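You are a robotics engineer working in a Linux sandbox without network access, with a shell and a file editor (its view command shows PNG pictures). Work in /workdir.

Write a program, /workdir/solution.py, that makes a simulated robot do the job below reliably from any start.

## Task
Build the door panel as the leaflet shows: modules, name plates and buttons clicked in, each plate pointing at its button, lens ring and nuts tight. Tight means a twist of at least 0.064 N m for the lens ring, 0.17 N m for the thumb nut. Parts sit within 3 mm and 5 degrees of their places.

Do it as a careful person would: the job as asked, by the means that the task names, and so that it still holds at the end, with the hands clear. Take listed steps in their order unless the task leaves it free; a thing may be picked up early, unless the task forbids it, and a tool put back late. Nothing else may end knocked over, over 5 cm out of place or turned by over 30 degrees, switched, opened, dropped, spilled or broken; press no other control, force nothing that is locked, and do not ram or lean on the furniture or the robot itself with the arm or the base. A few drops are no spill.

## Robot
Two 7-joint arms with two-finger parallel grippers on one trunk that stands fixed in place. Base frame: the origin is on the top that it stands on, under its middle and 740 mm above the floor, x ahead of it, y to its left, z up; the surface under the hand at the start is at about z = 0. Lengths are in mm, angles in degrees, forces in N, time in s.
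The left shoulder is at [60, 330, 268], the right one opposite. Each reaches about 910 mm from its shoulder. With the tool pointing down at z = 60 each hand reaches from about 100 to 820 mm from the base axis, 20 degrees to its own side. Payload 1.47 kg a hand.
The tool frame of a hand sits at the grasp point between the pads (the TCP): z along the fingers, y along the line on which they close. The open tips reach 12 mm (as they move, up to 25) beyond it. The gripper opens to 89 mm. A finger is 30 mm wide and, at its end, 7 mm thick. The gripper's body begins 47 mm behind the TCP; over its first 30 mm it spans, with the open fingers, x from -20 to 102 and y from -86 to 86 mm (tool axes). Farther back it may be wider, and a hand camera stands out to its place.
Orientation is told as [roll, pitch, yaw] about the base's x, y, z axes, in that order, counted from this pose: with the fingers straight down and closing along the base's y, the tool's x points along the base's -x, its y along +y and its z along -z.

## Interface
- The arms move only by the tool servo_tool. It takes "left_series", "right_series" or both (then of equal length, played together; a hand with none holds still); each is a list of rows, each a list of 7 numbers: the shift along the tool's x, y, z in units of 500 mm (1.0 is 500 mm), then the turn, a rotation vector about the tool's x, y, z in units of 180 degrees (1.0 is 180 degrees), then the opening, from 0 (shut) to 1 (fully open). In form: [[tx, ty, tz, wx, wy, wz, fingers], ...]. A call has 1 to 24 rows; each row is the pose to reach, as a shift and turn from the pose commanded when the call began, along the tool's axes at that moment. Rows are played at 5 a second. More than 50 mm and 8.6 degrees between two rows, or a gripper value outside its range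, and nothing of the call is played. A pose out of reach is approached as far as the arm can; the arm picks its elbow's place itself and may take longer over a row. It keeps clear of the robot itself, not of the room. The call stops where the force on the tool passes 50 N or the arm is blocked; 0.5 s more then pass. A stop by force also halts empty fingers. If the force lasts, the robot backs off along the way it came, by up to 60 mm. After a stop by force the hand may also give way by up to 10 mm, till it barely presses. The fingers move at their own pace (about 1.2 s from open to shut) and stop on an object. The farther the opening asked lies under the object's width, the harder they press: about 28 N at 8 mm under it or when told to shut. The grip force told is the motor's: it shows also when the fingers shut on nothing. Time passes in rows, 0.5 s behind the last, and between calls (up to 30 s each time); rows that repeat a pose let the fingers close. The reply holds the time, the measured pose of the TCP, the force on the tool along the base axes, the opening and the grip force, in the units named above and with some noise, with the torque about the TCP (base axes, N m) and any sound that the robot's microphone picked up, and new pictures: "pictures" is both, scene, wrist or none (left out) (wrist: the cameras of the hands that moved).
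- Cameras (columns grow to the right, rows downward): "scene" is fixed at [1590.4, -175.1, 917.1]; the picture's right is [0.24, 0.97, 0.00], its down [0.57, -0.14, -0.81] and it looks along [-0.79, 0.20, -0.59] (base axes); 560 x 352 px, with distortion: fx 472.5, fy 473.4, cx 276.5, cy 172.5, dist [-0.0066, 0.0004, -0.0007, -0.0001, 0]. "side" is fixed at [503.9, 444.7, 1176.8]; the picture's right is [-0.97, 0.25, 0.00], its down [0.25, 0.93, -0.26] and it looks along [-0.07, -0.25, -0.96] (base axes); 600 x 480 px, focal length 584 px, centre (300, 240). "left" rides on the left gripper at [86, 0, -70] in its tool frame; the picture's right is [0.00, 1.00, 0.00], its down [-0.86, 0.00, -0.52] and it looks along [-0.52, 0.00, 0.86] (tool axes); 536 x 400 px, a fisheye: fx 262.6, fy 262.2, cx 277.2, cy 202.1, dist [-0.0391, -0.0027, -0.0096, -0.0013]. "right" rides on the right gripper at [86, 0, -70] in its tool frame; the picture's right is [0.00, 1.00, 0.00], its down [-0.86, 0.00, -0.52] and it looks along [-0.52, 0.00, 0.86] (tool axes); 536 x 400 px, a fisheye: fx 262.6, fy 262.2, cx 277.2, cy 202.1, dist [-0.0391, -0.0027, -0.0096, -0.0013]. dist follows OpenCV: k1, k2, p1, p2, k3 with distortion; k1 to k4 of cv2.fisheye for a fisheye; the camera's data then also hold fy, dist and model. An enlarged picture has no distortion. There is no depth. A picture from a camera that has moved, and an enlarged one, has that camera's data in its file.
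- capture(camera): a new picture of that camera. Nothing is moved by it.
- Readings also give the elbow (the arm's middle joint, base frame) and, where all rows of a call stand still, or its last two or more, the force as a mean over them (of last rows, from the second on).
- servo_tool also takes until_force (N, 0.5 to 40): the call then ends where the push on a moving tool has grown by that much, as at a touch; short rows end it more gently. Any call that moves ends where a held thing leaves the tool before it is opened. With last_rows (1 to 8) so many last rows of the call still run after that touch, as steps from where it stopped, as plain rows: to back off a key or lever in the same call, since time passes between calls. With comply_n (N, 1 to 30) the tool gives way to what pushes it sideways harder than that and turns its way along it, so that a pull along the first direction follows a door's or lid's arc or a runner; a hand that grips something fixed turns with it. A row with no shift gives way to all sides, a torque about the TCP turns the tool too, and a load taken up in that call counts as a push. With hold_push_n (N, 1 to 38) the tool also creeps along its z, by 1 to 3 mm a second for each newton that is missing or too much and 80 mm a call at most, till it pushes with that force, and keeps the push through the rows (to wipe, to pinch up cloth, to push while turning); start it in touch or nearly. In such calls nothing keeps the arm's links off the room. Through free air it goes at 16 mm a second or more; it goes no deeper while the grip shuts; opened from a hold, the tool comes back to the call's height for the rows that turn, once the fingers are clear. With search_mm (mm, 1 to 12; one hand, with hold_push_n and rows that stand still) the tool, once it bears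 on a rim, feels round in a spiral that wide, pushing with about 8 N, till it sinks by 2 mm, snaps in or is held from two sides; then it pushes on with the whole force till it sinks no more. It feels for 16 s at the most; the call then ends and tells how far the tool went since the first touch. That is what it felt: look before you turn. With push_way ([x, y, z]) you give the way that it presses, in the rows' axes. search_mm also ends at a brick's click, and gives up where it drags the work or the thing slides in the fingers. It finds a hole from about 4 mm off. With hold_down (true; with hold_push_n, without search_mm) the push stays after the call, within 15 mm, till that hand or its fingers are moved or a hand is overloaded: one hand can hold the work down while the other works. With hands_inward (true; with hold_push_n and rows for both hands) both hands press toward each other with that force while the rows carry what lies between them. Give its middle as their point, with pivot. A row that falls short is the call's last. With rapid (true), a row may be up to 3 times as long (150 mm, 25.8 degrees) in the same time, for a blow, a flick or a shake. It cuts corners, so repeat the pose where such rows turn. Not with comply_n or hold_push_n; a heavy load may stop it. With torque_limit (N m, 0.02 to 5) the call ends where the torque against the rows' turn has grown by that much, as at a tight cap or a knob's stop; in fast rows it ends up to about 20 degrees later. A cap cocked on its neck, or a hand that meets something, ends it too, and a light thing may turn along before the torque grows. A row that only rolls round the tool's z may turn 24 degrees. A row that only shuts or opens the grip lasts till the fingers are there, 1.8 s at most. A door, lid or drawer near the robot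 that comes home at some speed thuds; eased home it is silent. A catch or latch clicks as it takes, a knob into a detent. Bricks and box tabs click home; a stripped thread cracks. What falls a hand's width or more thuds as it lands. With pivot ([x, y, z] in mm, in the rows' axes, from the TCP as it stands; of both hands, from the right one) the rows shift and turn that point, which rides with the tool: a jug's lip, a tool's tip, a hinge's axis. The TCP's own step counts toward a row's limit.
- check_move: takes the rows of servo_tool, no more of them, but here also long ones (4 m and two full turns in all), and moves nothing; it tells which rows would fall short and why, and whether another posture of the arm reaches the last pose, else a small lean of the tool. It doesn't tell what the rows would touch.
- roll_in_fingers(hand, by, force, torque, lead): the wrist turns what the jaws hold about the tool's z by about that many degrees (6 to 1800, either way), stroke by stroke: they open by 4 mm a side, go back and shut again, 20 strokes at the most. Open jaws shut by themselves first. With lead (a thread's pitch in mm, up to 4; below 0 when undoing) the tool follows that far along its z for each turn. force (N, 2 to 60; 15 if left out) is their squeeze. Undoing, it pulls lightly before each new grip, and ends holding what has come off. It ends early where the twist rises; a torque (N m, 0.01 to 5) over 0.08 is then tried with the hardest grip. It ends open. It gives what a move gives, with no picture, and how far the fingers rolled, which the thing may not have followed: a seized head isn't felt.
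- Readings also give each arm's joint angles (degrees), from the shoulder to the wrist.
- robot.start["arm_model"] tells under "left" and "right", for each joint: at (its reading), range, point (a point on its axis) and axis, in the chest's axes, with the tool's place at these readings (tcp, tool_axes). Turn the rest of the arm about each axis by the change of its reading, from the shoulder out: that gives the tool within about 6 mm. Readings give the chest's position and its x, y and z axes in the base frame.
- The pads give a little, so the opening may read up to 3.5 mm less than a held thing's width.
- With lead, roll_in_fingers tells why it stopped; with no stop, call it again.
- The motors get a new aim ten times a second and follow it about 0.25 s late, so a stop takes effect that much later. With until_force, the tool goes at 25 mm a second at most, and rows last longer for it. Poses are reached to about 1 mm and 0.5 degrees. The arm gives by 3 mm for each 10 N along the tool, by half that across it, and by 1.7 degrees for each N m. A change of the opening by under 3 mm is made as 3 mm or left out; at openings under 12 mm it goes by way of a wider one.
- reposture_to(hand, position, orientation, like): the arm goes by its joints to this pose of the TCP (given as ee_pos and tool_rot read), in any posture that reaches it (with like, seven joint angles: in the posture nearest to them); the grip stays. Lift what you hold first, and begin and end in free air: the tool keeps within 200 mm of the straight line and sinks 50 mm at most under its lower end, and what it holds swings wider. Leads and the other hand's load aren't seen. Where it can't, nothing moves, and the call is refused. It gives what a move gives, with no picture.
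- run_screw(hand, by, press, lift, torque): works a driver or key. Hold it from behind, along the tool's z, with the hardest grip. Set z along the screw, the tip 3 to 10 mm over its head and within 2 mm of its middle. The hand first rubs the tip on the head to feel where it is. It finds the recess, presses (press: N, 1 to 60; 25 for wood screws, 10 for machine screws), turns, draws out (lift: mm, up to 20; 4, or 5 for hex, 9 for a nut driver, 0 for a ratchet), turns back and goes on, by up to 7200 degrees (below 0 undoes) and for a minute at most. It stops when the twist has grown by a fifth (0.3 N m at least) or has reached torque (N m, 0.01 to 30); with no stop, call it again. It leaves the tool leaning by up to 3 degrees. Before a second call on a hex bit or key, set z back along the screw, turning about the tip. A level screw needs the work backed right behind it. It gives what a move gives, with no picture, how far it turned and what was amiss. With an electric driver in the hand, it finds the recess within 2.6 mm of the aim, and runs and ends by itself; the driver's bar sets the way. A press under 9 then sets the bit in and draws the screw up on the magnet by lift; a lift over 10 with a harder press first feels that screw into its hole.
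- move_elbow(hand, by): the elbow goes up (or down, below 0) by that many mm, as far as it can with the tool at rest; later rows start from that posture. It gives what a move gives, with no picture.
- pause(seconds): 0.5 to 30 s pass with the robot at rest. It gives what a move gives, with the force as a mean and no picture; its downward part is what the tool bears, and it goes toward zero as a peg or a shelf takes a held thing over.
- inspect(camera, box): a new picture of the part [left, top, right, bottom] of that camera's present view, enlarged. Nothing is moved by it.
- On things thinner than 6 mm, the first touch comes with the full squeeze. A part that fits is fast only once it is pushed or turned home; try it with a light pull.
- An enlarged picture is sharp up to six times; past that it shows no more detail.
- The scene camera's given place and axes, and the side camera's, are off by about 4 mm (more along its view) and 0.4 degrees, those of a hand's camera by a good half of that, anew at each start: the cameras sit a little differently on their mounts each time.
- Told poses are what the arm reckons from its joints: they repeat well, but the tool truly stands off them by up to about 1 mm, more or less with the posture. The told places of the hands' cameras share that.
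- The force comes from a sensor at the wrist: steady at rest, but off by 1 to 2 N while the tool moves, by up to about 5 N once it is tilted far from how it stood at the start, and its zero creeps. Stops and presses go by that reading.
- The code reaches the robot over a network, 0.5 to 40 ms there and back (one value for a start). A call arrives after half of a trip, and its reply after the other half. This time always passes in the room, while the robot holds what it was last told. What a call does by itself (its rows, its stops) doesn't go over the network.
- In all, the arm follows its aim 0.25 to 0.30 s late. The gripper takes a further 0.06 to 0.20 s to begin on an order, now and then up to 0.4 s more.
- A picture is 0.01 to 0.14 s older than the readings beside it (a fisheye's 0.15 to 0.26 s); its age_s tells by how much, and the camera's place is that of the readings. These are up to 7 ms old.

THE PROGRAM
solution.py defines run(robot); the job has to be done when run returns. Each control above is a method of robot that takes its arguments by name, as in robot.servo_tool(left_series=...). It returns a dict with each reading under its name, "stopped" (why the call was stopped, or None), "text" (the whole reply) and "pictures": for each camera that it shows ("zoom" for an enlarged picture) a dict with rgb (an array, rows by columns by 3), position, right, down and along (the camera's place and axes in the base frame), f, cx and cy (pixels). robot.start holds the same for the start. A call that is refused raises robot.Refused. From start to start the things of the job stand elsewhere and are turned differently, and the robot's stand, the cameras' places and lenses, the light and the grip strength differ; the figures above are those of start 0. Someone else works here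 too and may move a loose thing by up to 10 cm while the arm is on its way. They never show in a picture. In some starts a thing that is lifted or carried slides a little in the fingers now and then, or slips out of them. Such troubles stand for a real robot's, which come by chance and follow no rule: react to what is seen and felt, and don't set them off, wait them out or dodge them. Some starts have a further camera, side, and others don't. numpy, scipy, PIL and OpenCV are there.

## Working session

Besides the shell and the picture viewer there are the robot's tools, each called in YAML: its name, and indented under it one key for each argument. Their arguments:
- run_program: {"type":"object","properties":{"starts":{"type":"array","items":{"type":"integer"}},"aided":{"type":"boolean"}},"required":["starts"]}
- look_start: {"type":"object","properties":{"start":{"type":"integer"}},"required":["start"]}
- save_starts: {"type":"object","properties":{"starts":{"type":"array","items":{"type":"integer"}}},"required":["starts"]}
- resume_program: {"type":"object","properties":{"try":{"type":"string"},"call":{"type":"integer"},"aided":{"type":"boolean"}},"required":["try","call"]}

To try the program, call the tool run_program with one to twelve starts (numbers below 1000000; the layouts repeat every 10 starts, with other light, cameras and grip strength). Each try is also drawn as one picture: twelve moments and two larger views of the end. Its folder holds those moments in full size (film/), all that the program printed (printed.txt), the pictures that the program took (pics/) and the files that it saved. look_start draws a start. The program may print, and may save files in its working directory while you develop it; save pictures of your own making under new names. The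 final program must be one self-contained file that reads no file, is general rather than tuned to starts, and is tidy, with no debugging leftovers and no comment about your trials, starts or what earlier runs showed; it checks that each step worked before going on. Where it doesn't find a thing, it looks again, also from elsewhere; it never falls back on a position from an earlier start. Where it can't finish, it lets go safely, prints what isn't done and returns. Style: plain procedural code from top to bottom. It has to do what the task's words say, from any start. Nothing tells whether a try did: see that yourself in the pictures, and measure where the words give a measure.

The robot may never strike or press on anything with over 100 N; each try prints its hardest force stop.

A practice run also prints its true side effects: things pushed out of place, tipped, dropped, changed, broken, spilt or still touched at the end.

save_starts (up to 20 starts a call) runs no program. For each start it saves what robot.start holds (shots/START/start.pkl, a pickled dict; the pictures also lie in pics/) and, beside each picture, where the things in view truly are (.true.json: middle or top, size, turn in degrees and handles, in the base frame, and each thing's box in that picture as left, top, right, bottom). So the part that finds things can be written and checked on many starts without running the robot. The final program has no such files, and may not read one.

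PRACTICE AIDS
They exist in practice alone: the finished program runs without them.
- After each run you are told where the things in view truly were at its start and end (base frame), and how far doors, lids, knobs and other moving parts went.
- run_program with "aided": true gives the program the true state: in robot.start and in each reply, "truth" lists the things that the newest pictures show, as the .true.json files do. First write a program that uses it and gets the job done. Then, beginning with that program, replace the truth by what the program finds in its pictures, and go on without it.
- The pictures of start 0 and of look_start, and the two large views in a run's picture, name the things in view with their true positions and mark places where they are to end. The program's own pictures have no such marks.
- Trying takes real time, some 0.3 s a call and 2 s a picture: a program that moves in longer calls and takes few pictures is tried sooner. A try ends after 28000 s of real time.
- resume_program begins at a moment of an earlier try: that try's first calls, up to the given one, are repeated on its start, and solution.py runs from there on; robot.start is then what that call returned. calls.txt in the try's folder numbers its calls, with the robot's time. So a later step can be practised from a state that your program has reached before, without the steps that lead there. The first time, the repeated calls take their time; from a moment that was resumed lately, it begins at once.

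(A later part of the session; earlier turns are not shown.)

```bash
cd /workdir && cat src/h_scene.py
```

```text
# ---------------------------------------------------------------- finding the things

def raised_points(views):
    """Points well above the table, from features that two views share."""
    sift, matcher = cv2.SIFT_create(1200, contrastThreshold=0.02), cv2.BFMatcher()
    features, points = [], [np.zeros((0, 3))]
    for view in views:
        keys, codes = sift.detectAndCompute(cv2.cvtColor(view["rgb"], cv2.COLOR_RGB2GRAY), None)
        if len(keys) > 10:
            rays = np.c_[(cv2.KeyPoint_convert(keys) - view["centre"]) / view["f"], np.ones(len(keys))]
            features.append((eye(view)[:3, 3], unit(rays @ eye(view)[:3, :3].T), codes))
    for (a, rays_a, codes_a), (b, rays_b, codes_b) in combinations(features, 2):
        if 50 < length(a - b) < 350:
            pairs = np.array([(m.queryIdx, m.trainIdx) for m, second in matcher.knnMatch(codes_a, codes_b, 2)
                              if m.distance < 0.8 * second.distance], int).reshape(-1, 2)
            u, v = rays_a[pairs[:, 0]], rays_b[pairs[:, 1]]
            across = np.cross(u, v)
            far = np.sum(np.cross(b - a, v) * across, 1) / (length(across) ** 2 + 1e-9)
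            met = a + far[:, None] * u
            points.append(met[(np.abs(unit(across) @ (b - a)) < 4) & (far > 120) & (met[:, 2] > 45) & (met[:, 2] < 330)])
    return np.concatenate(points)


def main_plane(points):
    """A frame on the plane that holds most of the points, and how many it holds."""
    a, b, c = points[np.random.default_rng(0).integers(len(points), size=(3, 1500))]
    normals = unit(np.cross(b - a, c - a))
    near = (np.abs(normals @ points.T - np.sum(normals * a, 1)[:, None]) < 4) & (length(normals) > 0.5)[:, None]
    chosen = points[near[np.argmax(near.sum(1))]]
    middle = np.median(chosen, 0)
    normal = np.linalg.svd(chosen - chosen.mean(0), full_matrices=False)[2][2]
    normal = normal * np.sign(normal[2])
    return pose(middle + normal * (normal @ (chosen.mean(0) - middle)), turn_onto(UP, normal)), len(chosen)


def find_leaflet(views):
    """The pose of the leaflet's stand, or None."""
    form, points = SHAPES["leaflet"], raised_points(views)
    plane, count = main_plane(points) if len(points) > 30 else (None, 0)
    if count < 30:
        return None
    grid = cells((-400, -400), (400, 400))
    found = search(form, spin(np.arange(360)) @ pose((0, -150, 0)), edge_maps(views, plane, grid), grid)
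    return fit(form, plane @ found[0][0], views, (4, 4, 4, 1.5, 1.5, 1.5), (6, 4, 3, 2, 2)) if found else None


def find_panel(views):
    """The pose of the panel's chassis on its mat, or None."""
    form, grid, others = SHAPES["panel"], cells((100, -400), (800, 400)), things_of("leaflet")
    found = search(form, ways_to_lie("panel", UP, [MAT_TOP]), edge_maps(views, pose(), grid, others), grid)
    slack = (5, 5, 0.1, 0.05, 0.05, 2)
    fits = [fit(SHAPES["station"], T, views, slack, (12, 9, 6, 4, 3, 2), others) for T, _ in found[:3]]
    scores = [edge_score(SHAPES["station"], T, views, others, 2.5) for T in fits]
    return fits[np.argmax(scores)] if max(scores, default=0) > 0.2 else None


def panel():
    return things_of("panel")[0]


def screens(*but):
    """The things that can hide a part from a camera."""
    return [thing for thing in resting(*but) if thing["kind"] not in ("table", "mat")]


def mat_rim(points):
    """How far points in the panel's frame lie outside the mat, seen from above."""
    return np.max(np.abs(points[..., :2] - SHAPES["mat"]["middle"][:2]) - SHAPES["mat"]["size"][:2] / 2, -1)


def clutter(views, grid, others):
    """How unlike the bare mat or table (0 to 1) each cell of a grid in the panel's frame looks."""
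    rim = mat_rim(grid)
    points, maps = apply(panel()["pose"], grid - MAT_TOP * (rim > 0)[..., None] * UP), []
    for view in views:
        shown = (shown_cells(view, points, others) > 0) & (np.abs(rim) > 4)
        image = np.log(cv2.GaussianBlur(sample(view["rgb"], project(view, points)).astype(np.float32), (0, 0), 1) + 8)
        image = np.dstack([150 * image.mean(2), 500 * np.diff(image, axis=2)])
        for ground in (shown & (rim < 0), shown & (rim > 0)):
            image[ground] -= np.median(image[ground], 0) if ground.any() else 0
        image = image * shown[..., None] + 128
        coarse = np.pad(np.clip(image[::3, ::3], 0, 255).astype(np.uint8), ((1, 1), (1, 1), (0, 0)), constant_values=128)
        image -= cv2.resize(cv2.medianBlur(coarse, 27)[1:-1, 1:-1], image.shape[1::-1])
        image[..., 0] = np.maximum(image[..., 0], 0.4 * image[..., 0])  # shadows count less
        maps.append(np.where(shown, length(image), np.inf))
    count = np.isfinite(maps).sum(0)
    typical = np.take_along_axis(np.sort(maps, 0), count[None] // 2, 0)[0]
    return np.where(count > 0, np.clip(typical / np.where(rim < 0, 15, 36) - 0.6, 0, 1), 0.3)


def footprints(things, grid, margin):
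    """The cells of a grid in the panel's frame that lie under the things, or within a margin of them."""
    covered = np.zeros(grid.shape[:2], np.uint8)
    for thing in things:
        for body in thing["form"]["solids"]:
            corners = apply(inverse(panel()["pose"]) @ thing["pose"], body["corners"]) - grid[0, 0]
            cv2.fillConvexPoly(covered, cv2.convexHull(np.round(corners[:, :2] / CELL).astype(np.int32)), 1)
    return cv2.distanceTransform(1 - covered, cv2.DIST_L2, 5) * CELL <= margin


def blobs(filled, grid, least):
    """The cells of each patch of clutter that no known thing explains and that has this area at least."""
    patches = cv2.morphologyEx((filled > 0.5).astype(np.uint8), cv2.MORPH_CLOSE, np.ones((7, 7)))
    labels, count = ndimage.label(ndimage.binary_opening(patches & ~footprints(screens(), grid, 5), np.ones((4, 4))))
    found = (grid[labels == k + 1] for k in range(count))
    return [blob for blob in found if len(blob) * CELL ** 2 >= least]


def propped(form, T):
    """The pose tilted as if the shape lay across the mat's rim."""
    points = apply(T, form["corners"])
    ground = MAT_TOP * (mat_rim(apply(inverse(panel()["pose"]), points)) < 0)
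    foot = vec(*points.mean(0)[:2], points[:, 2].min())
    x, y, height = np.linalg.lstsq(np.c_[(points - foot)[:, :2], np.ones(len(points))], ground, rcond=None)[0]
    return lifted(turned_about(T, foot, turn_onto(UP, vec(-x, -y, 1))), height - foot[2])


def levelled(kind, T):
    """The pose made exactly level if the part lies nearly so, wholly on the mat or wholly off it."""
    form = SHAPES[kind]
    up = min((apply(T, way) - T[:3, 3] for way in RESTS[kind]), key=lambda way: angle_between(way, UP))
    level = turned_about(T, apply(T, form["middle"]), turn_onto(up, UP))
    points = apply(level, form["corners"])
    on_mat = mat_rim(apply(inverse(panel()["pose"]), points)) < 0
    level = lifted(level, MAT_TOP * on_mat.any() - points[:, 2].min())
    shift = length(points - apply(T, form["corners"])).max() + length(apply(level, form["corners"]) - points).max()
    return level if on_mat.all() == on_mat.any() and shift < 3 else T


def name_of(kind, T, views):
    """What a part is called: name plates differ by colour."""
    if kind != "plate":
        return kind
    points = apply(T, SHAPES[kind]["middle"]) + 2.5 * AROUND
    red, green, blue = np.median(np.concatenate([sample(v["rgb"], project(v, points)) for v in views]), 0) + 1.0
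    return ("green" if green > 1.25 * red else "yellow" if red > 1.7 * blue else "white") + " plate"


def hands_by_distance(point):
    return sorted(HANDS, key=lambda hand: length(point - ARM[hand]["shoulder"]))


def bearing_of(hand, point):
    return heading(point - ARM[hand]["shoulder"])


def from_new_side(points, origin, views):
    """Whether a camera at the origin sees the points from another side than the views do."""
    middle = points.mean(0)
    return all(angle_between(origin - middle, eye(view)[:3, 3] - points).min() > 13 for view in views)


def sharp_views(points, views):
    """The views that show the points large and unhidden, each from another side."""
    middle, span, sharp = points.mean(0), length(np.ptp(points, axis=0)), []
    for view in views[::-1]:
        scale = view["f"] / max(apply(inverse(eye(view)), middle)[2], 50)
        if (scale > min(2.6, 230 / span) and from_new_side(points, eye(view)[:3, 3], sharp)
                and seen(view, points, screens()).mean() > 0.7):
            sharp.append(view)
    return sharp


def study(spots, views):
    """Adds views until each spot, a cloud of points, shows sharply from two sides."""
    for points in spots:
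        middle, span = points.mean(0), length(np.ptp(points, axis=0))
        for hand in np.repeat(hands_by_distance(middle), 2).tolist():
            sharp = sharp_views(points, views)
            earlier = [eye(view)[:3, 3] + point - middle for view in sharp for point in points[::4]]
            if len(sharp) >= 2 or not come_to_see(hand, middle, max(200, span), bearing_of(hand, middle), earlier):
                continue
            for other in spots:
                sharp = sharp_views(other, views)
                if other is points or (len(sharp) < 2 and in_sight(hand, other)
                                       and from_new_side(other, (tool(hand) @ MOUNT[hand])[:3, 3], sharp)):
                    views.append(photo(hand, other, 35))


def merit_of(form, T, views, others):
    """How well a resting part's pose explains the views."""
    support = clearance(form, T[None], things_of("table", "mat") + others)[0]
    return edge_score(form, T, views, others) * (0.95 + 0.05 * T[2, 2]) - 0.04 * max(abs(support) - 1, 0)


def best_fit(kind, starts, views, others, lean=1):
    """The best pose of a resting part from several starts: merit, kind, pose. A level start may lean that much."""
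    form, fits = SHAPES[kind], []
    for T in starts:
        plumb = np.abs(T[2, :3]) > 0.999
        slack = (3, 3, 3, *np.where(plumb | ~plumb.any(), 8, lean))
        fits.append(fit(form, T, views, slack, (3, 2, 1.5, 1, 0.7, 0.5), others))
    return max(((merit_of(form, T, views, others), kind, T) for T in fits), key=lambda option: option[0])


def aside(T):
    return pose([(0, 0, 0), (2, 0, 0), (-2, 0, 0), (0, 2, 0), (0, -2, 0)]) @ T


def nearby(kind, T):
    """Poses that a fit may have missed: a little aside, the other way round, or the right way up."""
    middle = pose(SHAPES[kind]["middle"] * UP)
    turned = T @ middle @ pose(turn=180 * np.eye(3)) @ inverse(middle)
    return [*aside(T), *(other for other in turned if other[2, 2] > -0.7)]


def fits_in(kind, views, layer, grid, filled, effort, heights=(-MAT_TOP, 0)):
    """The likeliest poses of a kind of part on a grid, some for each way to lie, with their merit."""
    form, others = SHAPES[kind], screens()
    for up in RESTS[kind]:
        peaks = [T for T, _ in search(form, ways_to_lie(kind, up, heights), layer, grid, filled)[:30]]
        peaks = panel()["pose"] @ np.reshape(peaks, (-1, 4, 4))
        peaks = peaks[clearance(form, peaks, others) > -3][:1 + effort ** 2]
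        for T, turn in product(peaks, {period_of(kind, up) * k / 2 / effort for k in range(2 * effort)}):
            level = turned_about(T, apply(T, form["middle"] * UP), turn * UP)
            tilted = propped(form, level)
            starts = [level, tilted] if np.abs(tilted - level)[2].max() > 0.02 else [level]
            yield best_fit(kind, starts, views, others, effort ** 3)


def find_parts(names, wide, low, high):
    """Looks for the named parts in a region of the panel's frame and adds them; returns the names left."""
    names, views, grid = list(names), [], cells(low, high)
    for (group, area), (least, effort) in product(((LARGE, 700), (SMALL, 130)), ((0.45, 1), (0.3, 2))):
        kinds, options = sorted({name.split()[-1] for name in names} & set(group)), []
        if not kinds:
            continue
        filled = clutter(wide, grid, screens())
        patches = sorted(blobs(filled, grid, area), key=lambda blob: blob[:, 0].mean())
        spots = [apply(panel()["pose"], blob[::len(blob) // 30 + 1] + 8 * UP) for blob in patches]
        study(spots, views)
        for blob, points in zip(patches, spots):
            sharp, window = sharp_views(points, views)[:3], cells(blob.min(0)[:2] - 20, blob.max(0)[:2] + 20)
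            layer = edge_maps(sharp, panel()["pose"], window, screens(), fine=3)
            inside = sample(filled.astype(np.float32), (window - grid[0, 0])[..., :2] / CELL)
            fits = [option for kind in kinds if sharp and SHAPES[kind]["size"].max() < 1.5 * length(np.ptp(blob, axis=0)) + 10
                    for option in fits_in(kind, sharp, layer, window, inside, effort)]
            for _, kind, T in sorted(fits, key=lambda option: -option[0])[:6]:
                merit, _, T = best_fit(kind, nearby(kind, T), sharp, screens())
                options.append((merit, name_of(kind, T, sharp), levelled(kind, T)))
        for merit, name, T in sorted(options, key=lambda option: -option[0]):
            kind = name.split()[-1]
            if merit > least and name in names and clearance(SHAPES[kind], T[None], screens())[0] > -3:
                add_thing(name, kind, T)
                note(name, THINGS[-1], merit, T)
                names.remove(name)
    return names


def find_on_panel(name):
    """Looks for a part that has fallen onto the panel, and adds it."""
    kind, views, options = name.split()[-1], [], []
    for x in (-110, 0, 110):
        window = cells((x - 75, -60), (x + 75, 60))
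        points = apply(panel()["pose"], window[20:-20:10, 20:-20:10].reshape(-1, 3) + 50 * UP)
        study([points], views)
        sharp = sharp_views(points, views)[:3]
        layer = edge_maps(sharp, panel()["pose"], window, things_of(*TALL), fine=3)
        for _, _, T in fits_in(kind, sharp, layer, window, None, 2, PANEL_TOP + vec(0, 6, 12, 18)):
            if name_of(kind, T, sharp) == name and clearance(SHAPES[kind], T[None], screens(panel()))[0] > -3:
                options.append((merit_of(SHAPES[kind], T, sharp, screens()), T))
    merit, T = max(options, key=lambda option: option[0], default=(0, None))
    if merit > 0.3:
        add_thing(name, kind, T)
        note(name, THINGS[-1], merit, T)


def calibrate(hand, views):
    """Corrects the mount of a hand's camera from views of the panel with the hand turned different ways."""
    for x, turn in ((-60, -80), (-90, 0), (90, 0), (60, 80)):
        point = apply(panel()["pose"], (x, 0, PANEL_TOP))
        if come_to_see(hand, point, 250, bearing_of(hand, point) + turn):
            views.append(photo(hand, [point], 120))
    own, slack = [view for view in views if view["hand"] == hand], (3, 3, 0.1, 0.05, 0.05, 0.5)
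    T = fit(SHAPES["station"], panel()["pose"], own, slack, (5, 4, 3, 2, 1.5), things_of("leaflet"), hand)
    return fit(SHAPES["panel"], T, own, slack, (1.5, 1, 0.7, 0.5, 0.5), things_of("leaflet"), hand)
```

```bash
cd /workdir && cat src/k_build.py
```

```text
# ---------------------------------------------------------------- building
# Seats are poses in the panel's frame. For each kind: how far above its seat a part first meets
# the panel, and how far above it the part stays when it is in but not yet pressed or screwed home.

ENTRY = dict.fromkeys(BAYS, 18) | dict(ring=6, plate=6, button=6, rail=8, block=30, nut=10)
PROUD = dict.fromkeys(BAYS, 3.5) | dict(ring=2, plate=1.2, button=1, rail=0, block=4, nut=6)
CLICKING = (*BAYS, "plate", "button")
THREADS = dict(ring=(0.75, 0.11), nut=(1.0, 0.27))  # pitch and tightening torque in N m
STEPS = ([(kind, pose([(x, 0, 12)])) for kind, x in BAYS.items()] + [("ring", pose([(BAYS["camera"], 0, 42)]))]
         + [(colour + " plate", pose([(x, PLATE_Y, PANEL_TOP)])) for colour, x in ROWS.items()]
         + [("button", pose([(x, BUTTON_Y, PANEL_TOP)])) for x in ROWS.values()]
         + 2 * [("rail", spin([0, 180]) @ pose((0, RAIL_Y, PANEL_TOP)))]
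         + 2 * [("block", spin([0, 180]) @ pose((STUD_X, 0, PANEL_TOP)))]
         + 2 * [("nut", spin([0, 180]) @ pose((STUD_X, 0, PANEL_TOP + 20)))])


def limit_of(kind):
    """The height above its seat below which a part is in, and not on a rim."""
    return 13 if kind in BAYS else min(PROUD[kind] + 4, (PROUD[kind] + ENTRY[kind]) / 2)


def seat_view(hand, seat):
    return photo(hand, [apply(panel()["pose"] @ seat, (0, 0, 10))], 90)


def panel_seen(views, cover):
    """The panel's pose as these views show it, with the parts that are in; a further part covers some of it."""
    form = shape([moved((thing["form"]["edges"], thing["form"]["solids"]), thing.get("seat", pose()))
                  for thing in THINGS if thing["done"] or thing is panel()])
    T = fit(form, panel()["pose"], views, (1.5, 1.5, 0.7, 0.1, 0.1, 0.2), (3, 2, 1.5, 1, 0.7, 0.5), [cover])
    note("panel", panel(), edge_score(form, T, views, [cover]), inverse(cover["pose"]) @ T @ inverse(panel()["pose"]) @ cover["pose"])
    return T if edge_score(form, T, views, [cover]) > 0.2 else panel()["pose"]


def fetch(name, seats):
    """Picks up a part of this name in a way that lets it be set in; returns the hand and the seat."""
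    kind = name.split()[-1]
    seats = np.concatenate([alike(kind, seat) for seat in seats])
    goals = lifted(panel()["pose"] @ seats, min(PROUD[kind], 4))
    for worst in (7, 11, 14, 14):
        if not loose_parts(name) and not find_again(name, centre(panel())):
            raise Trouble(f"the {name} is not in sight")
        loose, plans = loose_parts(name), []
        for thing in loose:
            if not any(plan["cost"] < 3 for plan in plans):
                plans += filter(None, [plan_move(thing, goals, 0, worst, kind in THREADS)])
        if not plans and kind == "rail" and any(hand_over(thing) for thing in loose if rest_of(thing) > 45):
            continue
        plan = cheapest(plans) or next(filter(None, map(plan_set_down, loose)), None)
        if not plan:
            drag_free(loose[0])
            continue
        take(plan)
        glide(plan["hand"], lifted(tool(plan["hand"]), 70))
        if plans:
            return plan["hand"], seats[np.argmin(np.abs(goals - plan["goal"]).max((1, 2)))]
        put_down(plan["hand"], plan["goal"])
    raise Trouble(f"no hand can take the {name}")


def set_in(hand, seat):
    """Lowers the held part into its seat."""
    thing = held(hand)
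    kind, above = thing["kind"], lifted(seat, ENTRY[thing["kind"]] + 22)
    go(hand, lifted(panel()["pose"] @ above, 20) @ thing["hold"])
    if not set_elbow(hand, [panel()["pose"] @ T @ thing["hold"] for T in (above, seat)]):
        raise Trouble(f"the {hand} arm has no room to set the {thing['name']} in")
    for _ in range(3):
        glide(hand, panel()["pose"] @ above @ thing["hold"])
        measure(hand, thing)
        aim = panel_seen([seat_view(hand, seat)], thing) @ seat
        glide(hand, lifted(aim, ENTRY[kind] + 4) @ thing["hold"])
        settle(hand, lifted(aim, ENTRY[kind] + 4) @ thing["hold"], 0.8 if kind in BAYS else 0.4)
        touch(hand, lifted(aim, min(PROUD[kind], 4) - 3.5) @ thing["hold"], 12 if kind in BAYS else 5, 1.5)
        note("touch", thing, 0, inverse(aim) @ thing["pose"])
        if (thing["pose"] - aim)[2, 3] > limit_of(kind) - 1.2:
            play(hand, [tool(hand)] * 2, hold_push_n=8, search_mm=3)
            note("search", thing, 0, inverse(aim) @ thing["pose"])
        if (thing["pose"] - aim)[2, 3] < limit_of(kind):
            return thing
        glide(hand, lifted(tool(hand), 20), 10)
    raise Trouble(f"the {thing['name']} does not go in")


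def sits(thing, seat, views, highest):
    """Whether the views show a part in its seat, at most this much too high."""
    T = panel_seen(views, thing)
    others = [other for other in resting(thing) if other["done"]] + [dict(panel(), pose=T)]
    fits = [fit(thing["form"], lifted(way, height), views, (0.5, 0.5, 2, 2, 2, 2), (1.5, 1, 0.7, 0.5, 0.5), others)
            for way in either_way(thing["kind"], T @ seat) for height in np.arange(0, ENTRY[thing["kind"]] + 1, 2.5)]
    turned = length(turn_of(inverse(T @ seat) @ np.array(fits))) > 90
    scores = [edge_score(thing["form"], found, views, others) for found in fits] - 0.07 * turned / len(views)
    off, score = inverse(T @ seat) @ fits[np.argmax(scores)], max(scores)
    note("seated", thing, score, off)
    good = score > 0.15 and length(off[:2, 3]) < 2.5 and off[2, 3] < highest and length(turn_of(off)) < 4.5
    thing.update(pose=panel()["pose"] @ seat @ off, lost=not good and score < 0.35)
    return good


def check_seat(hand, thing, seat, highest):
    """Makes sure by a picture that a part which the hand has left sits in its seat."""
    glide(hand, lifted(tool(hand), max(corners_of(thing)[:, 2].max() + 72 - tool(hand)[2, 3], 0)))
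    if not sits(thing, seat, [seat_view(hand, seat)], highest):
        raise Trouble(f"the {thing['name']} does not seem to be in its seat")


def left_in_seat(name, seats):
    """A part that an earlier attempt has left in one of the seats, as seen from two sides, and that seat."""
    for thing, seat in product(loose_parts(name), seats):
        T, views = panel()["pose"] @ seat, []
        if length((thing["pose"] - T)[:2, 3]) < 10:
            thing["pose"] = lifted(T, PROUD[thing["kind"]])
            points = corners_of(thing)
            study([points * (1, 1, 0) + (points[:, 2].max() + 1) * UP], views)
            unfixed = thing["kind"] in THREADS or thing["kind"] in CLICKING and not STATE["clicks"]
            if views and sits(thing, seat, views, limit_of(thing["kind"]) + 1 if unfixed else 2.5):
                return thing, seat
    return None


def press(thing, seat):
    """Presses a part home with the finger tips, until it clicks."""
    opening, top = (24, 29.4) if thing["kind"] == "camera" else (0, thing["form"]["corners"][:, 2].max())
    tools = panel()["pose"] @ seat @ spin(np.arange(0, 360, 30)) @ pose((0, 0, top + tip_reach(opening))) @ DOWN
    costs = [best_posture(hand, tools)[1] + np.abs(polar(hand, tools)[:, 5] - polar(hand, tool(hand))[5]) / 90
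             + length((tool(hand) - tools[0])[:3, 3]) / 100 + reluctance(thing, hand, tools) for hand in HANDS]
    which, k = np.unravel_index(np.argmin(costs), np.shape(costs))
    hand, home = HANDS[which], tools[k]
    thing["tried"].append((hand, home))
    go(hand, lifted(home, 50), opening)
    check_seat(hand, thing, seat, limit_of(thing["kind"]) + 1)
    set_elbow(hand, [home])
    glide(hand, lifted(home, 3 + (inverse(panel()["pose"] @ seat) @ thing["pose"])[2, 3]))
    free, slant = force_on(hand), apply(spin(bearing_of(hand, home[:3, 3])), (-0.45, 0, -1))
    for _ in range(24):
        push, left = force_on(hand) - free, (tool(hand) - home)[2, 3]
        jolt = push[2] * left > 125 + 15 * len(thing["tried"])  # the part would shoot home too hard
        if push[2] > (12 if STATE["clicks"] else 48) or left < -5 or jolt:
            break
        step = slant * (3 if push[2] < 38 else 1.5) + push * (0.25, 0.25, 0)  # the arm gives upward and outward
        if play(hand, [pose(step) @ tool(hand)] * 2)["stopped"]:
            break
        note("press", thing, STATE["clicks"], inverse(home) @ tool(hand))
    glide(hand, lifted(tool(hand), 50), 15)
    if not STATE["clicks"]:
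        raise Trouble(f"the {thing['name']} did not click in")


def screw(thing, seat):
    """Turns a ring or nut until it is tight."""
    if not thing["hand"]:
        plan = plan_move(thing, thing["pose"][None], 0, 14, True)
        if not plan:
            raise Trouble(f"no hand can turn the {thing['name']}")
        take(plan)
    (lead, torque), hand = THREADS[thing["kind"]], thing["hand"]
    thing["hand"], stops = None, 0
    for _ in range(8):
        reply = order("roll_in_fingers", hand=hand, by=1800, force=60 if stops else 15, torque=torque, lead=lead)
        note("roll", thing, 0, inverse(thing["pose"]) @ tool(hand) @ inverse(thing["hold"]))
        slip = re.search(r"too hard.*?about ([\d.]+) N m", reply["text"])
        stops += "rose to the torque" in reply["text"] or bool(slip and float(slip[1]) > 0.8 * torque)
        if stops == 2 or gap(hand) < thing["width"] / 2:
            break
    OPENING[hand] = gap(hand)
    glide(hand, backed(tool(hand), 30), 15)
    if stops < 2:
        raise Trouble(f"the {thing['name']} does not get tight")
    check_seat(hand, thing, seat, 2.5)


def bring(name, seats):
    """Fetches a part and sets it in; returns it and its seat. A part that is to be turned stays in the hand."""
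    find_lost()
    hand, seat = fetch(name, seats)
    STATE["clicks"] = 0
    thing = set_in(hand, seat)
    thing["tried"] = []
    if thing["kind"] not in THREADS:
        let_go(hand)
        if STATE["clicks"] or thing["kind"] not in CLICKING:
            check_seat(hand, thing, seat, 2.5)
    return thing, seat


def install(name, seats):
    """Brings a part into its seat and makes it fast."""
    thing, seat = left_in_seat(name, seats) or bring(name, seats)
    if thing["kind"] in THREADS:
        screw(thing, seat)
    elif thing["kind"] in CLICKING and not STATE["clicks"]:
        press(thing, seat)
    thing.update(done=True, seat=seat, pose=panel()["pose"] @ seat)


def steps_left():
    """The leaflet's steps that are not yet done, each with the seats that are still free."""
    done, steps = [thing for thing in THINGS if thing["done"]], []
    for name, seats in STEPS:
        free = [seat for seat in seats if all(length((thing["seat"] - seat)[:3, 3]) > 1 for thing in done)]
        if len(free) > sum(name == other for other, _ in steps) * (len(seats) - 1):
            steps.append((name, free))
    return steps


def build():
    """Works through the leaflet's steps in their order; a step that fails is tried again."""
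    failures = 0
    while steps_left():
        name, seats = steps_left()[0]
        try:
            for hand in HANDS if failures else ():
                free_hand(hand)
            install(name, seats)
            failures = 0
        except Trouble as trouble:
            print(f"{name}: {trouble}")
            failures += 1
            if failures == 8:
                raise


def look_around():
    """Finds the leaflet, the panel and the parts."""
    views = []
    for _ in range(3):
        views += overviews(SURVEY)
        T = None if things_of("leaflet") else find_leaflet(views)
        if T is not None:
            add_thing("leaflet", "leaflet", T)
        T = find_panel(views)
        if T is not None:
            break
    else:
        raise Trouble("the panel is not in sight")
    add_thing("panel", "panel", T)
    add_thing("mat", "mat", T)
    views = clear_panel(views)
    T = pose_of_axes(*(calibrate("right", views) + calibrate("left", views))[:3].T / 2)
    for thing in things_of("panel", "mat"):
        thing["pose"] = T
    find_parts([name for name, _ in STEPS], views, *TABLE)


def run(robot):
    begin(robot)
    try:
        for hand in HANDS:
            glide(hand, lifted(tool(hand), 400 - tool(hand)[2, 3]))
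        for hand in HANDS:
            reposture(hand, ARM[hand]["home"], ARM[hand]["parked"][0])
        look_around()
        build()
        put_leaflet_back()
    except Trouble as trouble:
        print(f"Giving up: {trouble}. Parts not in place:", ", ".join(name for name, _ in steps_left()) or "none")
    for hand in HANDS:
        with suppress(Trouble):
            free_hand(hand)
            park(hand)
```

```bash
cd /workdir && cat src/j_hand.py src/g_find.py src/g_look.py
```

```text
# ---------------------------------------------------------------- taking and putting

def either_way(kind, T):
    """The pose and, for a part that has a direction, that pose turned round."""
    return T @ spin([0, 180] if PERIOD[kind] == 360 else [0])


def loose_parts(name):
    return [thing for thing in THINGS if thing["name"] == name and not thing["done"]]


def find_again(name, near):
    """Looks for one more part of this name: around a point, then all over the table, then on the panel."""
    spot, views, known = apply(inverse(panel()["pose"]), near)[:2], [], len(THINGS)
    stops = sorted(SURVEY, key=lambda s: length(s[1] - near[:2]))
    for some, reach in ((stops[:3], 130 + SHAPES[name.split()[-1]]["size"].max() / 2), (stops[3:], 1500)):
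        views += overviews(sorted(some))
        if not find_parts([name], views, np.maximum(spot - reach, TABLE[0]), np.minimum(spot + reach, TABLE[1])):
            break
    else:
        find_on_panel(name)
    return THINGS[-1] if len(THINGS) > known else None


def find_lost():
    """Looks for the parts that are not where they were."""
    lost = [thing for thing in THINGS if thing.get("lost")]
    THINGS[:] = [thing for thing in THINGS if not thing.get("lost")]
    for thing in lost:
        found = find_again(thing["name"], centre(thing))
        if found:
            found.update(found_again=True, tried=thing["tried"])


def confirm(hand, thing):
    """Fits a resting part anew from where the hand waits, and makes sure that it is still there."""
    form, others = thing["form"], screens(thing)
    views = [photo(hand, corners_of(thing), 15)]
    if seen(views[0], apply(thing["pose"], form["points"]), others).mean() < 0.4:
        return
    plumb = np.arange(3) == np.argmax(np.abs(thing["pose"][2, :3]))
    slack = np.r_[np.where(plumb, 0.3, 3), np.where(plumb, 8, 0.5)]
    starts = [T for way in either_way(thing["kind"], thing["pose"]) for T in aside(way)]
    fits = [fit(form, T, views, slack, (2, 1.5, 1, 0.7, 0.5, 0.5), others) for T in starts]
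    turned = length(turn_of(inverse(thing["pose"]) @ np.array(fits))) > 90
    scores = [edge_score(form, T, views, others) for T in fits] - 0.04 * turned
    note("confirm", thing, max(scores), inverse(thing["pose"]) @ fits[np.argmax(scores)])
    if max(scores) < (0.15 if thing.get("found_again") else 0.3):
        thing["lost"] = True
        raise Trouble(f"the {thing['name']} is not where it was")
    thing["pose"] = fits[np.argmax(scores)]
    if turned[np.argmax(scores)]:
        raise Trouble(f"the {thing['name']} lies the other way round")


def grip(hand, thing, hold, width, spare=10, run_up=30):
    """Goes in from where the hand waits, and closes the fingers on a thing."""
    aim = thing["pose"] @ hold
    if not set_elbow(hand, [backed(aim, run_up), aim]):
        raise Trouble(f"the {hand} arm has no room to take the {thing['name']}")
    glide(hand, backed(aim, run_up))
    if not touch(hand, aim, 5, 4):
        settle(hand, aim, 0.9)
    if length(tool(hand)[:3, 3] - aim[:3, 3]) > 2.5:
        raise Trouble(f"the fingers met something on the way to the {thing['name']}")
    set_fingers(hand, max(width - spare, 0))
    note("grip", thing, gap(hand) - width, inverse(aim) @ tool(hand))
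    if not max(width - 0.4 * spare, 1) < gap(hand) < width + 0.4 * spare - 2:
        set_fingers(hand, opening_for(width, spare))
        thing["lost"] = True
        raise Trouble(f"the fingers did not close on the {thing['name']}")
    off = (inverse(aim) @ tool(hand))[:3, 3] * (1, 0, 1)
    thing.update(hand=hand, width=min(width, round(gap(hand) + 0.5)), hold=hold @ pose(off), found_again=False)


def take(plan):
    """Grips a part as planned."""
    hand, thing = plan["hand"], plan["thing"]
    say(plan)
    thing["pose"] = plan["start"]
    thing["tried"].append((hand, plan["start"] @ plan["hold"]))
    go(hand, hover(thing["pose"] @ plan["hold"]), opening_for(plan["width"], 10))
    confirm(hand, thing)
    grip(hand, thing, plan["hold"], plan["width"])


def drag_free(thing):
    """Drags a part that no hand can take to where one can."""
    plan = plan_drag(thing)
    if not plan:
        raise Trouble(f"no hand can take the {thing['name']}")
    hand, start, end = plan
    go(hand, hover(start), 0)
    if not set_elbow(hand, [start, end]):
        raise Trouble(f"the {hand} arm has no room to drag the {thing['name']}")
    thing["lost"] = True
    glide(hand, backed(start, 30))
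    glide(hand, lifted(start, 5), 10)
    if touch(hand, lifted(start, -4), 3, 1):
        note("touch", thing, 0, inverse(start) @ tool(hand))
        play(hand, line(tool(hand), end - start + tool(hand), 4), hold_push_n=6, push_way=(-tool(hand)[2, :3]).tolist())
        note("touch", thing, 0, inverse(end) @ tool(hand))
    glide(hand, lifted(tool(hand), 5), 10)
    glide(hand, hover(tool(hand)), 15)
    find_lost()


def measure(hand, thing):
    """Fits a held part anew, since it may have shifted between the fingers."""
    form, views = thing["form"], [photo(hand, corners_of(thing), 8)]
    pinched = np.arange(3) == np.argmax(np.abs(thing["hold"][:3, 1]))
    plumb = np.arange(3) == np.argmax(np.abs(thing["pose"][2, :3]))
    slack = np.r_[np.where(pinched | plumb, 0.35, 1), np.where(pinched, 3, 0.5)]
    fits = [fit(form, thing["pose"], views, slack, (1.5, 1, 0.7, 0.5, 0.5))]
    scores = [edge_score(form, fits[0], views)]
    if scores[0] < 0.35 or length(apply(fits[0], form["middle"]) - centre(thing)) > 1.2:
        slack = np.r_[np.where(pinched, 0.3, np.where(plumb, 5, 0.7)), np.where(pinched, 10, 1)]
        fits += [fit(form, lifted(thing["pose"], -down), views, slack, (3, 2, 1.5, 1, 0.7, 0.5, 0.5)) for down in (0, 3, 6)]
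        scores += [edge_score(form, T, views) - 0.01 for T in fits[1:]]
    note("in hand", thing, max(scores), inverse(tool(hand)) @ fits[np.argmax(scores)] @ thing["hold"])
    if max(scores) > 0.15:
        thing.update(pose=fits[np.argmax(scores)], hold=inverse(fits[np.argmax(scores)]) @ tool(hand))


def let_go(hand, spare=6):
    """Opens the fingers and draws the hand back."""
    thing = held(hand)
    thing["hand"] = None
    set_fingers(hand, opening_for(thing["width"], spare))
    glide(hand, backed(tool(hand), 30), 15)


def put_down(hand, goal):
    """Lowers the held part onto the mat or table and leaves it there."""
    thing = held(hand)
    go(hand, lifted(goal, 60) @ thing["hold"])
    measure(hand, thing)
    glide(hand, lifted(goal, 12) @ thing["hold"])
    ground = min(clearance(thing["form"], goal[None], [top])[0] for top in things_of("table", "mat"))
    touch(hand, lifted(goal, -ground - 3) @ thing["hold"], 4, 1.5)
    let_go(hand)
    thing["pose"] = lifted(goal, -ground)
    glide(hand, lifted(tool(hand), 50))


def free_hand(hand):
    """After a mishap: lifts the hand clear, and puts down what it still holds."""
    thing = held(hand)
    if thing:
        glide(hand, lifted(tool(hand), max(110 - corners_of(thing)[:, 2].min(), 0)))
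        goals, extras = spare_poses(thing, rest_of(thing))
        group = dict(width=thing["width"], holds=thing["hold"][None], cost=[0])
        costs = turn_costs(hand, [group], goals)[0] + extras
        costs += [min(room_costs(thing, group, T, 6)[0], 50) if cost < np.inf else 0 for T, cost in zip(goals, costs)]
        put_down(hand, goals[np.argmin(costs)])
    elif tool(hand)[2, 3] < 110:
        glide(hand, hover(tool(hand)), 15)


def hand_over(rail):
    """Stands up a rail that lies on its side, if a hand can lift it: the other takes it over by its flange."""
    meetings = pose((400, 0, 220)) @ spin([[180], [0]]) @ pose(turn=(-45, 0, 0))
    plan = cheapest(plan_move(rail, goals, 0, 18, hands=[hand]) for hand, goals in zip(HANDS, meetings))
    if not plan:
        return False
    giver, taker = plan["hand"], OTHER[plan["hand"]]
    take(plan)
    glide(giver, lifted(tool(giver), 70))
    go(giver, plan["goal"] @ rail["hold"])
    measure(giver, rail)
    x, turn = np.array(list(product(range(-70, 71, 5), (0, 180)))).T
    holds = pose(np.outer(x, (1, 0, 0)) + (0, 5.5, 17 + tip_reach(3))) @ spin(turn) @ DOWN
    room = clearance(hand_shape(3, 17), rail["pose"] @ holds, [dict(form=hand_shape(10, 20), pose=tool(giver))], 15)
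    hold = holds[np.argmin(best_posture(taker, rail["pose"] @ holds)[1] + np.abs(x) / 25 - room)]
    go(taker, backed(rail["pose"] @ hold, 60), 17)
    grip(taker, rail, hold, 3)
    set_fingers(giver, 20)
    glide(giver, backed(tool(giver), 100), 15)
    free_hand(taker)
    return True


# ---------------------------------------------------------------- searching a plane
# The views are laid onto planes at several heights. Edges that really lie at a height fall
# together there, and a shape is sought by summing them along its own edges.

CELL, LEVEL = 1.5, 4.0
AROUND = np.array(list(product((-1, 0, 1), repeat=3)))


def cells(low, high):
    xs, ys = np.meshgrid(*(np.arange(a, b, CELL) for a, b in zip(low, high)))
    return np.dstack([xs, ys, 0 * xs])


def shown_cells(view, points, others):
    coarse = points[::6, ::6]
    shown = seen(view, coarse.reshape(-1, 3), others).reshape(coarse.shape[:2])
    shown = np.kron(ndimage.binary_erosion(shown, border_value=1), np.ones((6, 6), int))
    return shown[:points.shape[0], :points.shape[1]]


def edge_maps(views, plane, grid, others=(), fine=1):
    """A function that gives, for a height and one of 8 directions, how well the views show such edges."""
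    @lru_cache(maxsize=None)
    def field(level):
        total, count = np.zeros(grid.shape[:2], np.complex64), np.full(grid.shape[:2], 0.4, np.float32)
        points = apply(plane, grid + level * LEVEL * UP)
        for view in views:
            shown = shown_cells(view, points, others)
            for window in ndimage.find_objects(shown):
                pixels = project(view, points[window])
                image = sample(view["colour"], cv2.resize(pixels, None, fx=fine, fy=fine))
                slope = (cv2.Sobel(image, cv2.CV_32F, 1, 0) + 1j * cv2.Sobel(image, cv2.CV_32F, 0, 1)) * fine / 8
                doubled = np.sum(slope ** 2, 2).reshape(len(pixels), fine, -1, fine).mean((1, 3))
                strength = np.sqrt(np.abs(doubled)) + 1e-3
                total[window] += shown[window] * doubled / strength / (
                    cv2.dilate(strength, np.ones((5, 5))) + 1 + 2 * view["grain"])
                count[window] += shown[window]
        return total / count

    @lru_cache(maxsize=None)
    def layer(level, direction):
        return (-120 * np.real(field(level) * np.exp(-1j * np.pi / 4 * direction))).astype(np.int16)

    return layer


def top_edges(form, T, count):
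    """Some of the edge samples that show from above, with rare directions favoured: points, directions."""
    above = apply(inverse(T), T[:3, 3] + 1e5 * UP)
    edges = facing_edges(form["edges"], above, 0.5)
    edges = edges[~hidden(form["solids"], edges[:, :3], above, 0.5)]
    directions = np.round(heading(edges[:, 3:6] @ T[:3, :3].T) / 22.5).astype(int) % 8
    shares = np.cumsum(edges[:, 14] / np.bincount(directions)[directions] ** 0.5)
    chosen = np.searchsorted(shares, (np.arange(count) + 0.5) / count * shares[-1])
    return apply(T, edges[chosen, :3]), directions[chosen].tolist()


def search(form, starts, layer, grid, filled=None):
    """The likeliest places of a shape, each a shift of one of its start poses, with their scores.

    filled tells how likely something lies in each cell: it should under the shape, and not around it.
    """
    height, width = grid.shape[:2]
    best, which = np.full((height, width), -9999, np.int16), np.zeros((height, width), int)
    filled = None if filled is None else (200 * filled).astype(np.int16)
    for k, T in enumerate(starts):
        points, directions = top_edges(form, T, 80)
        maps = [layer(round(z / LEVEL), direction) for z, direction in zip(points[:, 2], directions)]
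        if filled is not None:
            signs = AROUND[(np.abs(AROUND @ T[2, :3]) < 0.6) & AROUND.any(1)][:8]
            probes = [signs * (form["size"] / 2 + margin) for margin in (-4, 12)]
            points = np.r_[points, apply(T, form["middle"] + np.concatenate(probes))]
            maps += [filled] * len(signs) + [-filled // 2] * len(signs)
        total = np.zeros_like(best)
        for image, (x, y) in zip(maps, np.round(points[:, :2] / CELL).astype(int).tolist()):
            total[max(0, -y):max(0, height - y), max(0, -x):max(0, width - x)] += image[
                max(0, y):max(0, height + y), max(0, x):max(0, width + x)]
        which[total > best] = k
        best = np.maximum(best, total)
    peaks = np.argwhere((best == ndimage.maximum_filter(best, int(form["size"].min() / CELL / 4) | 3)) & (best > 1200))
    peaks = sorted(map(tuple, peaks), key=lambda cell: -best[cell])
    return [(pose(grid[cell]) @ starts[which[cell]], best[cell] / 9600) for cell in peaks[:150]]


def lying(form, up, yaw, height):
    """The shape with this direction up, its middle over the origin and its foot at this height."""
    T = spin(yaw) @ pose(turn=turn_onto(vec(*up), UP))
    return pose(-apply(T, form["middle"]) * (1, 1, 0) + (height - apply(T, form["corners"])[:, 2].min()) * UP) @ T


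def period_of(kind, up):
    return PERIOD[kind] if abs(up[2]) == 1 else 360


def ways_to_lie(kind, up, heights):
    form, period = SHAPES[kind], period_of(kind, up)
    count = max(1, round(period * length(form["size"][:2]) / 500))
    return [lying(form, up, period * k / count, height) for k in range(count) for height in heights]


# ---------------------------------------------------------------- looking

TALL = ("leaflet", "trunk", "column")
SIGHT = unit(vec(-0.23, 0, 1))
SURVEY = [*product(["left"], ((230, 450), (310, 320), (400, 210), (500, 100), (330, -60), (220, 50), (90, 130), (140, 230))),
          *product(["right"], ((440, 20), (610, -10), (720, -130), (800, -250), (670, -400), (560, -290), (450, -170),
                               (290, -190)))]
TABLE = vec(-590, -245), vec(590, 300)  # where parts can lie, in the panel's frame
BEARINGS = {"left": (-68, 65), "right": (8, 60)}


def gaze(hand, origin, point, facing):
    """The tool pose that puts the camera at the origin and shows the point clear of the fingers."""
    T = spin(np.asarray(facing) + 180) @ DOWN
    return pose(origin, turn_onto(apply(T, SIGHT), point - origin)) @ T @ pose(-MOUNT[hand][:3, 3])


def overview(hand, spot, height=470):
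    """A wide view of a spot on the table from high above, or None if there is no way there."""
    point, shoulder = vec(*spot, 0), ARM[hand]["shoulder"] * (1, 1, 0)
    bearing = np.clip(heading(point - shoulder), *BEARINGS[hand])
    origin = shoulder + apply(spin(bearing), (np.clip(length(point - shoulder), 340, 620), 0, height))
    if travel(hand, gaze(hand, origin, point, bearing), FULL_GAP):
        return photo(hand, [point], 0.47 * length(point - origin))
    return None


def overviews(stops):
    """Wide views of these spots, each by its hand. Every round of looking is from a little elsewhere."""
    STATE["rounds"] += 1
    aside = apply(spin(137 * STATE["rounds"]), (35, 0, 0))[:2] * (STATE["rounds"] > 1)
    return [view for view in (overview(hand, spot + aside) for hand, spot in stops) if view]


def in_sight(hand, points):
    """Whether the hand's camera has a near and free view of the points from above, as it stands."""
    E = tool(hand) @ MOUNT[hand]
    slopes = apply(inverse(E), points)
    slopes = slopes[:, :2] / np.maximum(slopes[:, 2:], 1)
    free = not any(hidden(thing["form"]["solids"], apply(inverse(thing["pose"]), points),
                          apply(inverse(thing["pose"]), E[:3, 3]), 0).any() for thing in things_of(*TALL))
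    return (free and np.all((slopes > (-0.7, -0.05)) & (slopes < 0.7)) and length(points - E[:3, 3]).max() < 340
            and angle_between(E[:3, 3] - points, UP).max() < 42)


def come_to_see(hand, point, far, facing, earlier=(), opening=FULL_GAP):
    """Brings the camera that far from a point, facing about that way, and not where earlier ones stood."""
    ways = np.array([apply(spin(a) @ pose(turn=(0, slant, 0)), UP) for slant in (14, 28, 42) for a in range(0, 360, 30)])
    ways, turns = np.tile(ways, (12, 1)), np.repeat(np.arange(-180, 180, 30), len(ways))
    origins = point + far * apply(spin(facing), ways)
    poses = gaze(hand, origins, point, facing + turns)
    cost = np.abs(turns) / 50 + angle_between(poses[:, :3, 2], -UP) / 20 + best_posture(hand, poses)[1]
    if len(earlier):
        cost += np.maximum(26 - angle_between(origins[:, None] - point, np.array(earlier) - point).min(1), 0) / 3
    for thing in things_of(*TALL):
        back = inverse(thing["pose"])
        cost += 10 * hidden(thing["form"]["solids"], apply(back, origins), apply(back, point), -10)
    poses = poses[[k for k in np.argsort(cost)[:60] if cost[k] < np.inf]]
    return any(travel(hand, T, opening) for T in poses[hand_room(hand, poses) > 15][:6])
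```

```bash
cd /workdir && ./lg.py runs/036_start99 | cut -c1-200 | tail -120
```

```text
   214 camera 0.66 d[ 601.1 -271.5 8. ] r[ -0. 0. -94.3]
   214 block 0.60 d[406.3 148.3 7.9] r[ 0.1 -0.4 -57.7]
   214 speaker 0.57 d[ 685. -436.3 0. ] r[ -0. -0. -50.1]
   214 rail 0.57 d[494.6 0.2 8. ] r[ 0. 0. 135.]
   214 block 0.53 d[369.8 251.8 6.5] r[ 6.1 11. 166.4]
   214 rail 0.48 d[633.2 15.1 6. ] r[ -6.8 1.2 -60.2]
   264 reader 0.51 d[ 746.3 -152.3 12.5] r[ -2.9 4.7 -76.6]
   331 button 0.62 d[193.2 221.1 7.5] r[ -0. 0. 135.1]
   331 button 0.57 d[220. 160.5 7.5] r[ -0. 0. 134.9]
   331 ring 0.55 d[ 716.2 -256.7 8. ] r[ 0. 0. 135.1]
   331 nut 0.53 d[222.9 257.6 8. ] r[ 0. 0. 134.9]
   331 nut 0.51 d[207.2 389.7 0. ] r[ 0. 0. 135.]
   331 button 0.48 d[285. 126.4 7.5] r[ 0. 0. 135.1]
   331 white plate 0.47 d[102.7 -15.5 0. ] r[ -0. -0. -15.6]
   331 yellow plate 0.46 d[237. 59.6 8. ] r[ -0. 0. 134.8]
camera t=331 right c2.1 w54 A[ 7 547 49 0 0 78] B[ 22 479 65 0 0 -67]
speaker t=402 right c2.0 w54 A[-10 634 41 0 0 -40] B[ 29 458 65 0 0 -74]
   reposture REFUSED right [ 141. -19. -109.] [29. 6. 0.] True 122.0
reader t=438 right c4.5 w36 A[ 14 707 48 1 -10 -1] B[ 14 612 43 3 -15 11]
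   454 in hand 0.70 d[-2.8 -0.5 5. ] r[-0.7 4.6 -0. ]
reader t=461 right c3.7 w54 A[ 15 616 52 -15 -3 100] B[ 36 447 68 -15 -2 99]
ring t=499 right c3.4 w29 A[ 6 660 37 0 0 49] B[ 23 475 81 0 0 -68]
   reposture REFUSED right [ 153. -13. -128.] [23. 8. 0.] True 128.0 +S R714.0 R1.0
white plate t=604 right c5.5 w30 A[ 83 318 35 15 -2 -99] B[ 40 454 75 -15 -1 95]
!! STOP 648.5 servo_tool {} stops so far: 1, the hardest at 61 N | stopped in row 2 (right hand): the force on the tool passed its limit at 61 N (the readings are from af
white plate: the white plate did not click in
   659 seated 0.30 d[-0. -0.1 1.7] r[ 0.3 0. -0. ]
!! STOP 673.6 servo_tool {} stops so far: 2, the hardest at 61 N | stopped in row 3 (right hand): the force on the tool passed its limit at 50 N (the readings are from af
white plate: the right hand was stopped in row 3 (right hand): the force on the tool passed its limit at 50 N (the readings are from after the stop); the commanded pose i
!! STOP 696.7 servo_tool {} stops so far: 3, the hardest at 61 N | stopped in row 2 (right hand): the force on the tool passed its limit at 51 N (the readings are from af
white plate: the white plate did not click in
!! STOP 719.5 servo_tool {} stops so far: 4, the hardest at 61 N | stopped in row 3 (right hand): the force on the tool passed its limit at 50 N (the readings are from af
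white plate: the right hand was stopped in row 3 (right hand): the force on the tool passed its limit at 50 N (the readings are from after the stop); the commanded pose i
white plate: the white plate did not click in
!! STOP 768.2 servo_tool {} stops so far: 5, the hardest at 61 N | stopped in row 2 (right hand): the force on the tool passed its limit at 52 N (the readings are from af
white plate: the white plate did not click in
!! STOP 792.8 servo_tool {} stops so far: 6, the hardest at 61 N | stopped in row 2 (right hand): the force on the tool passed its limit at 51 N (the readings are from af
white plate: the white plate did not click in
white plate: the white plate did not click in
Giving up: the white plate did not click in. Parts not in place: white plate, yellow plate, green plate, button, button, button, rail, rail, block, block, nut, nut
end 827.1 real 1353 done 4
```

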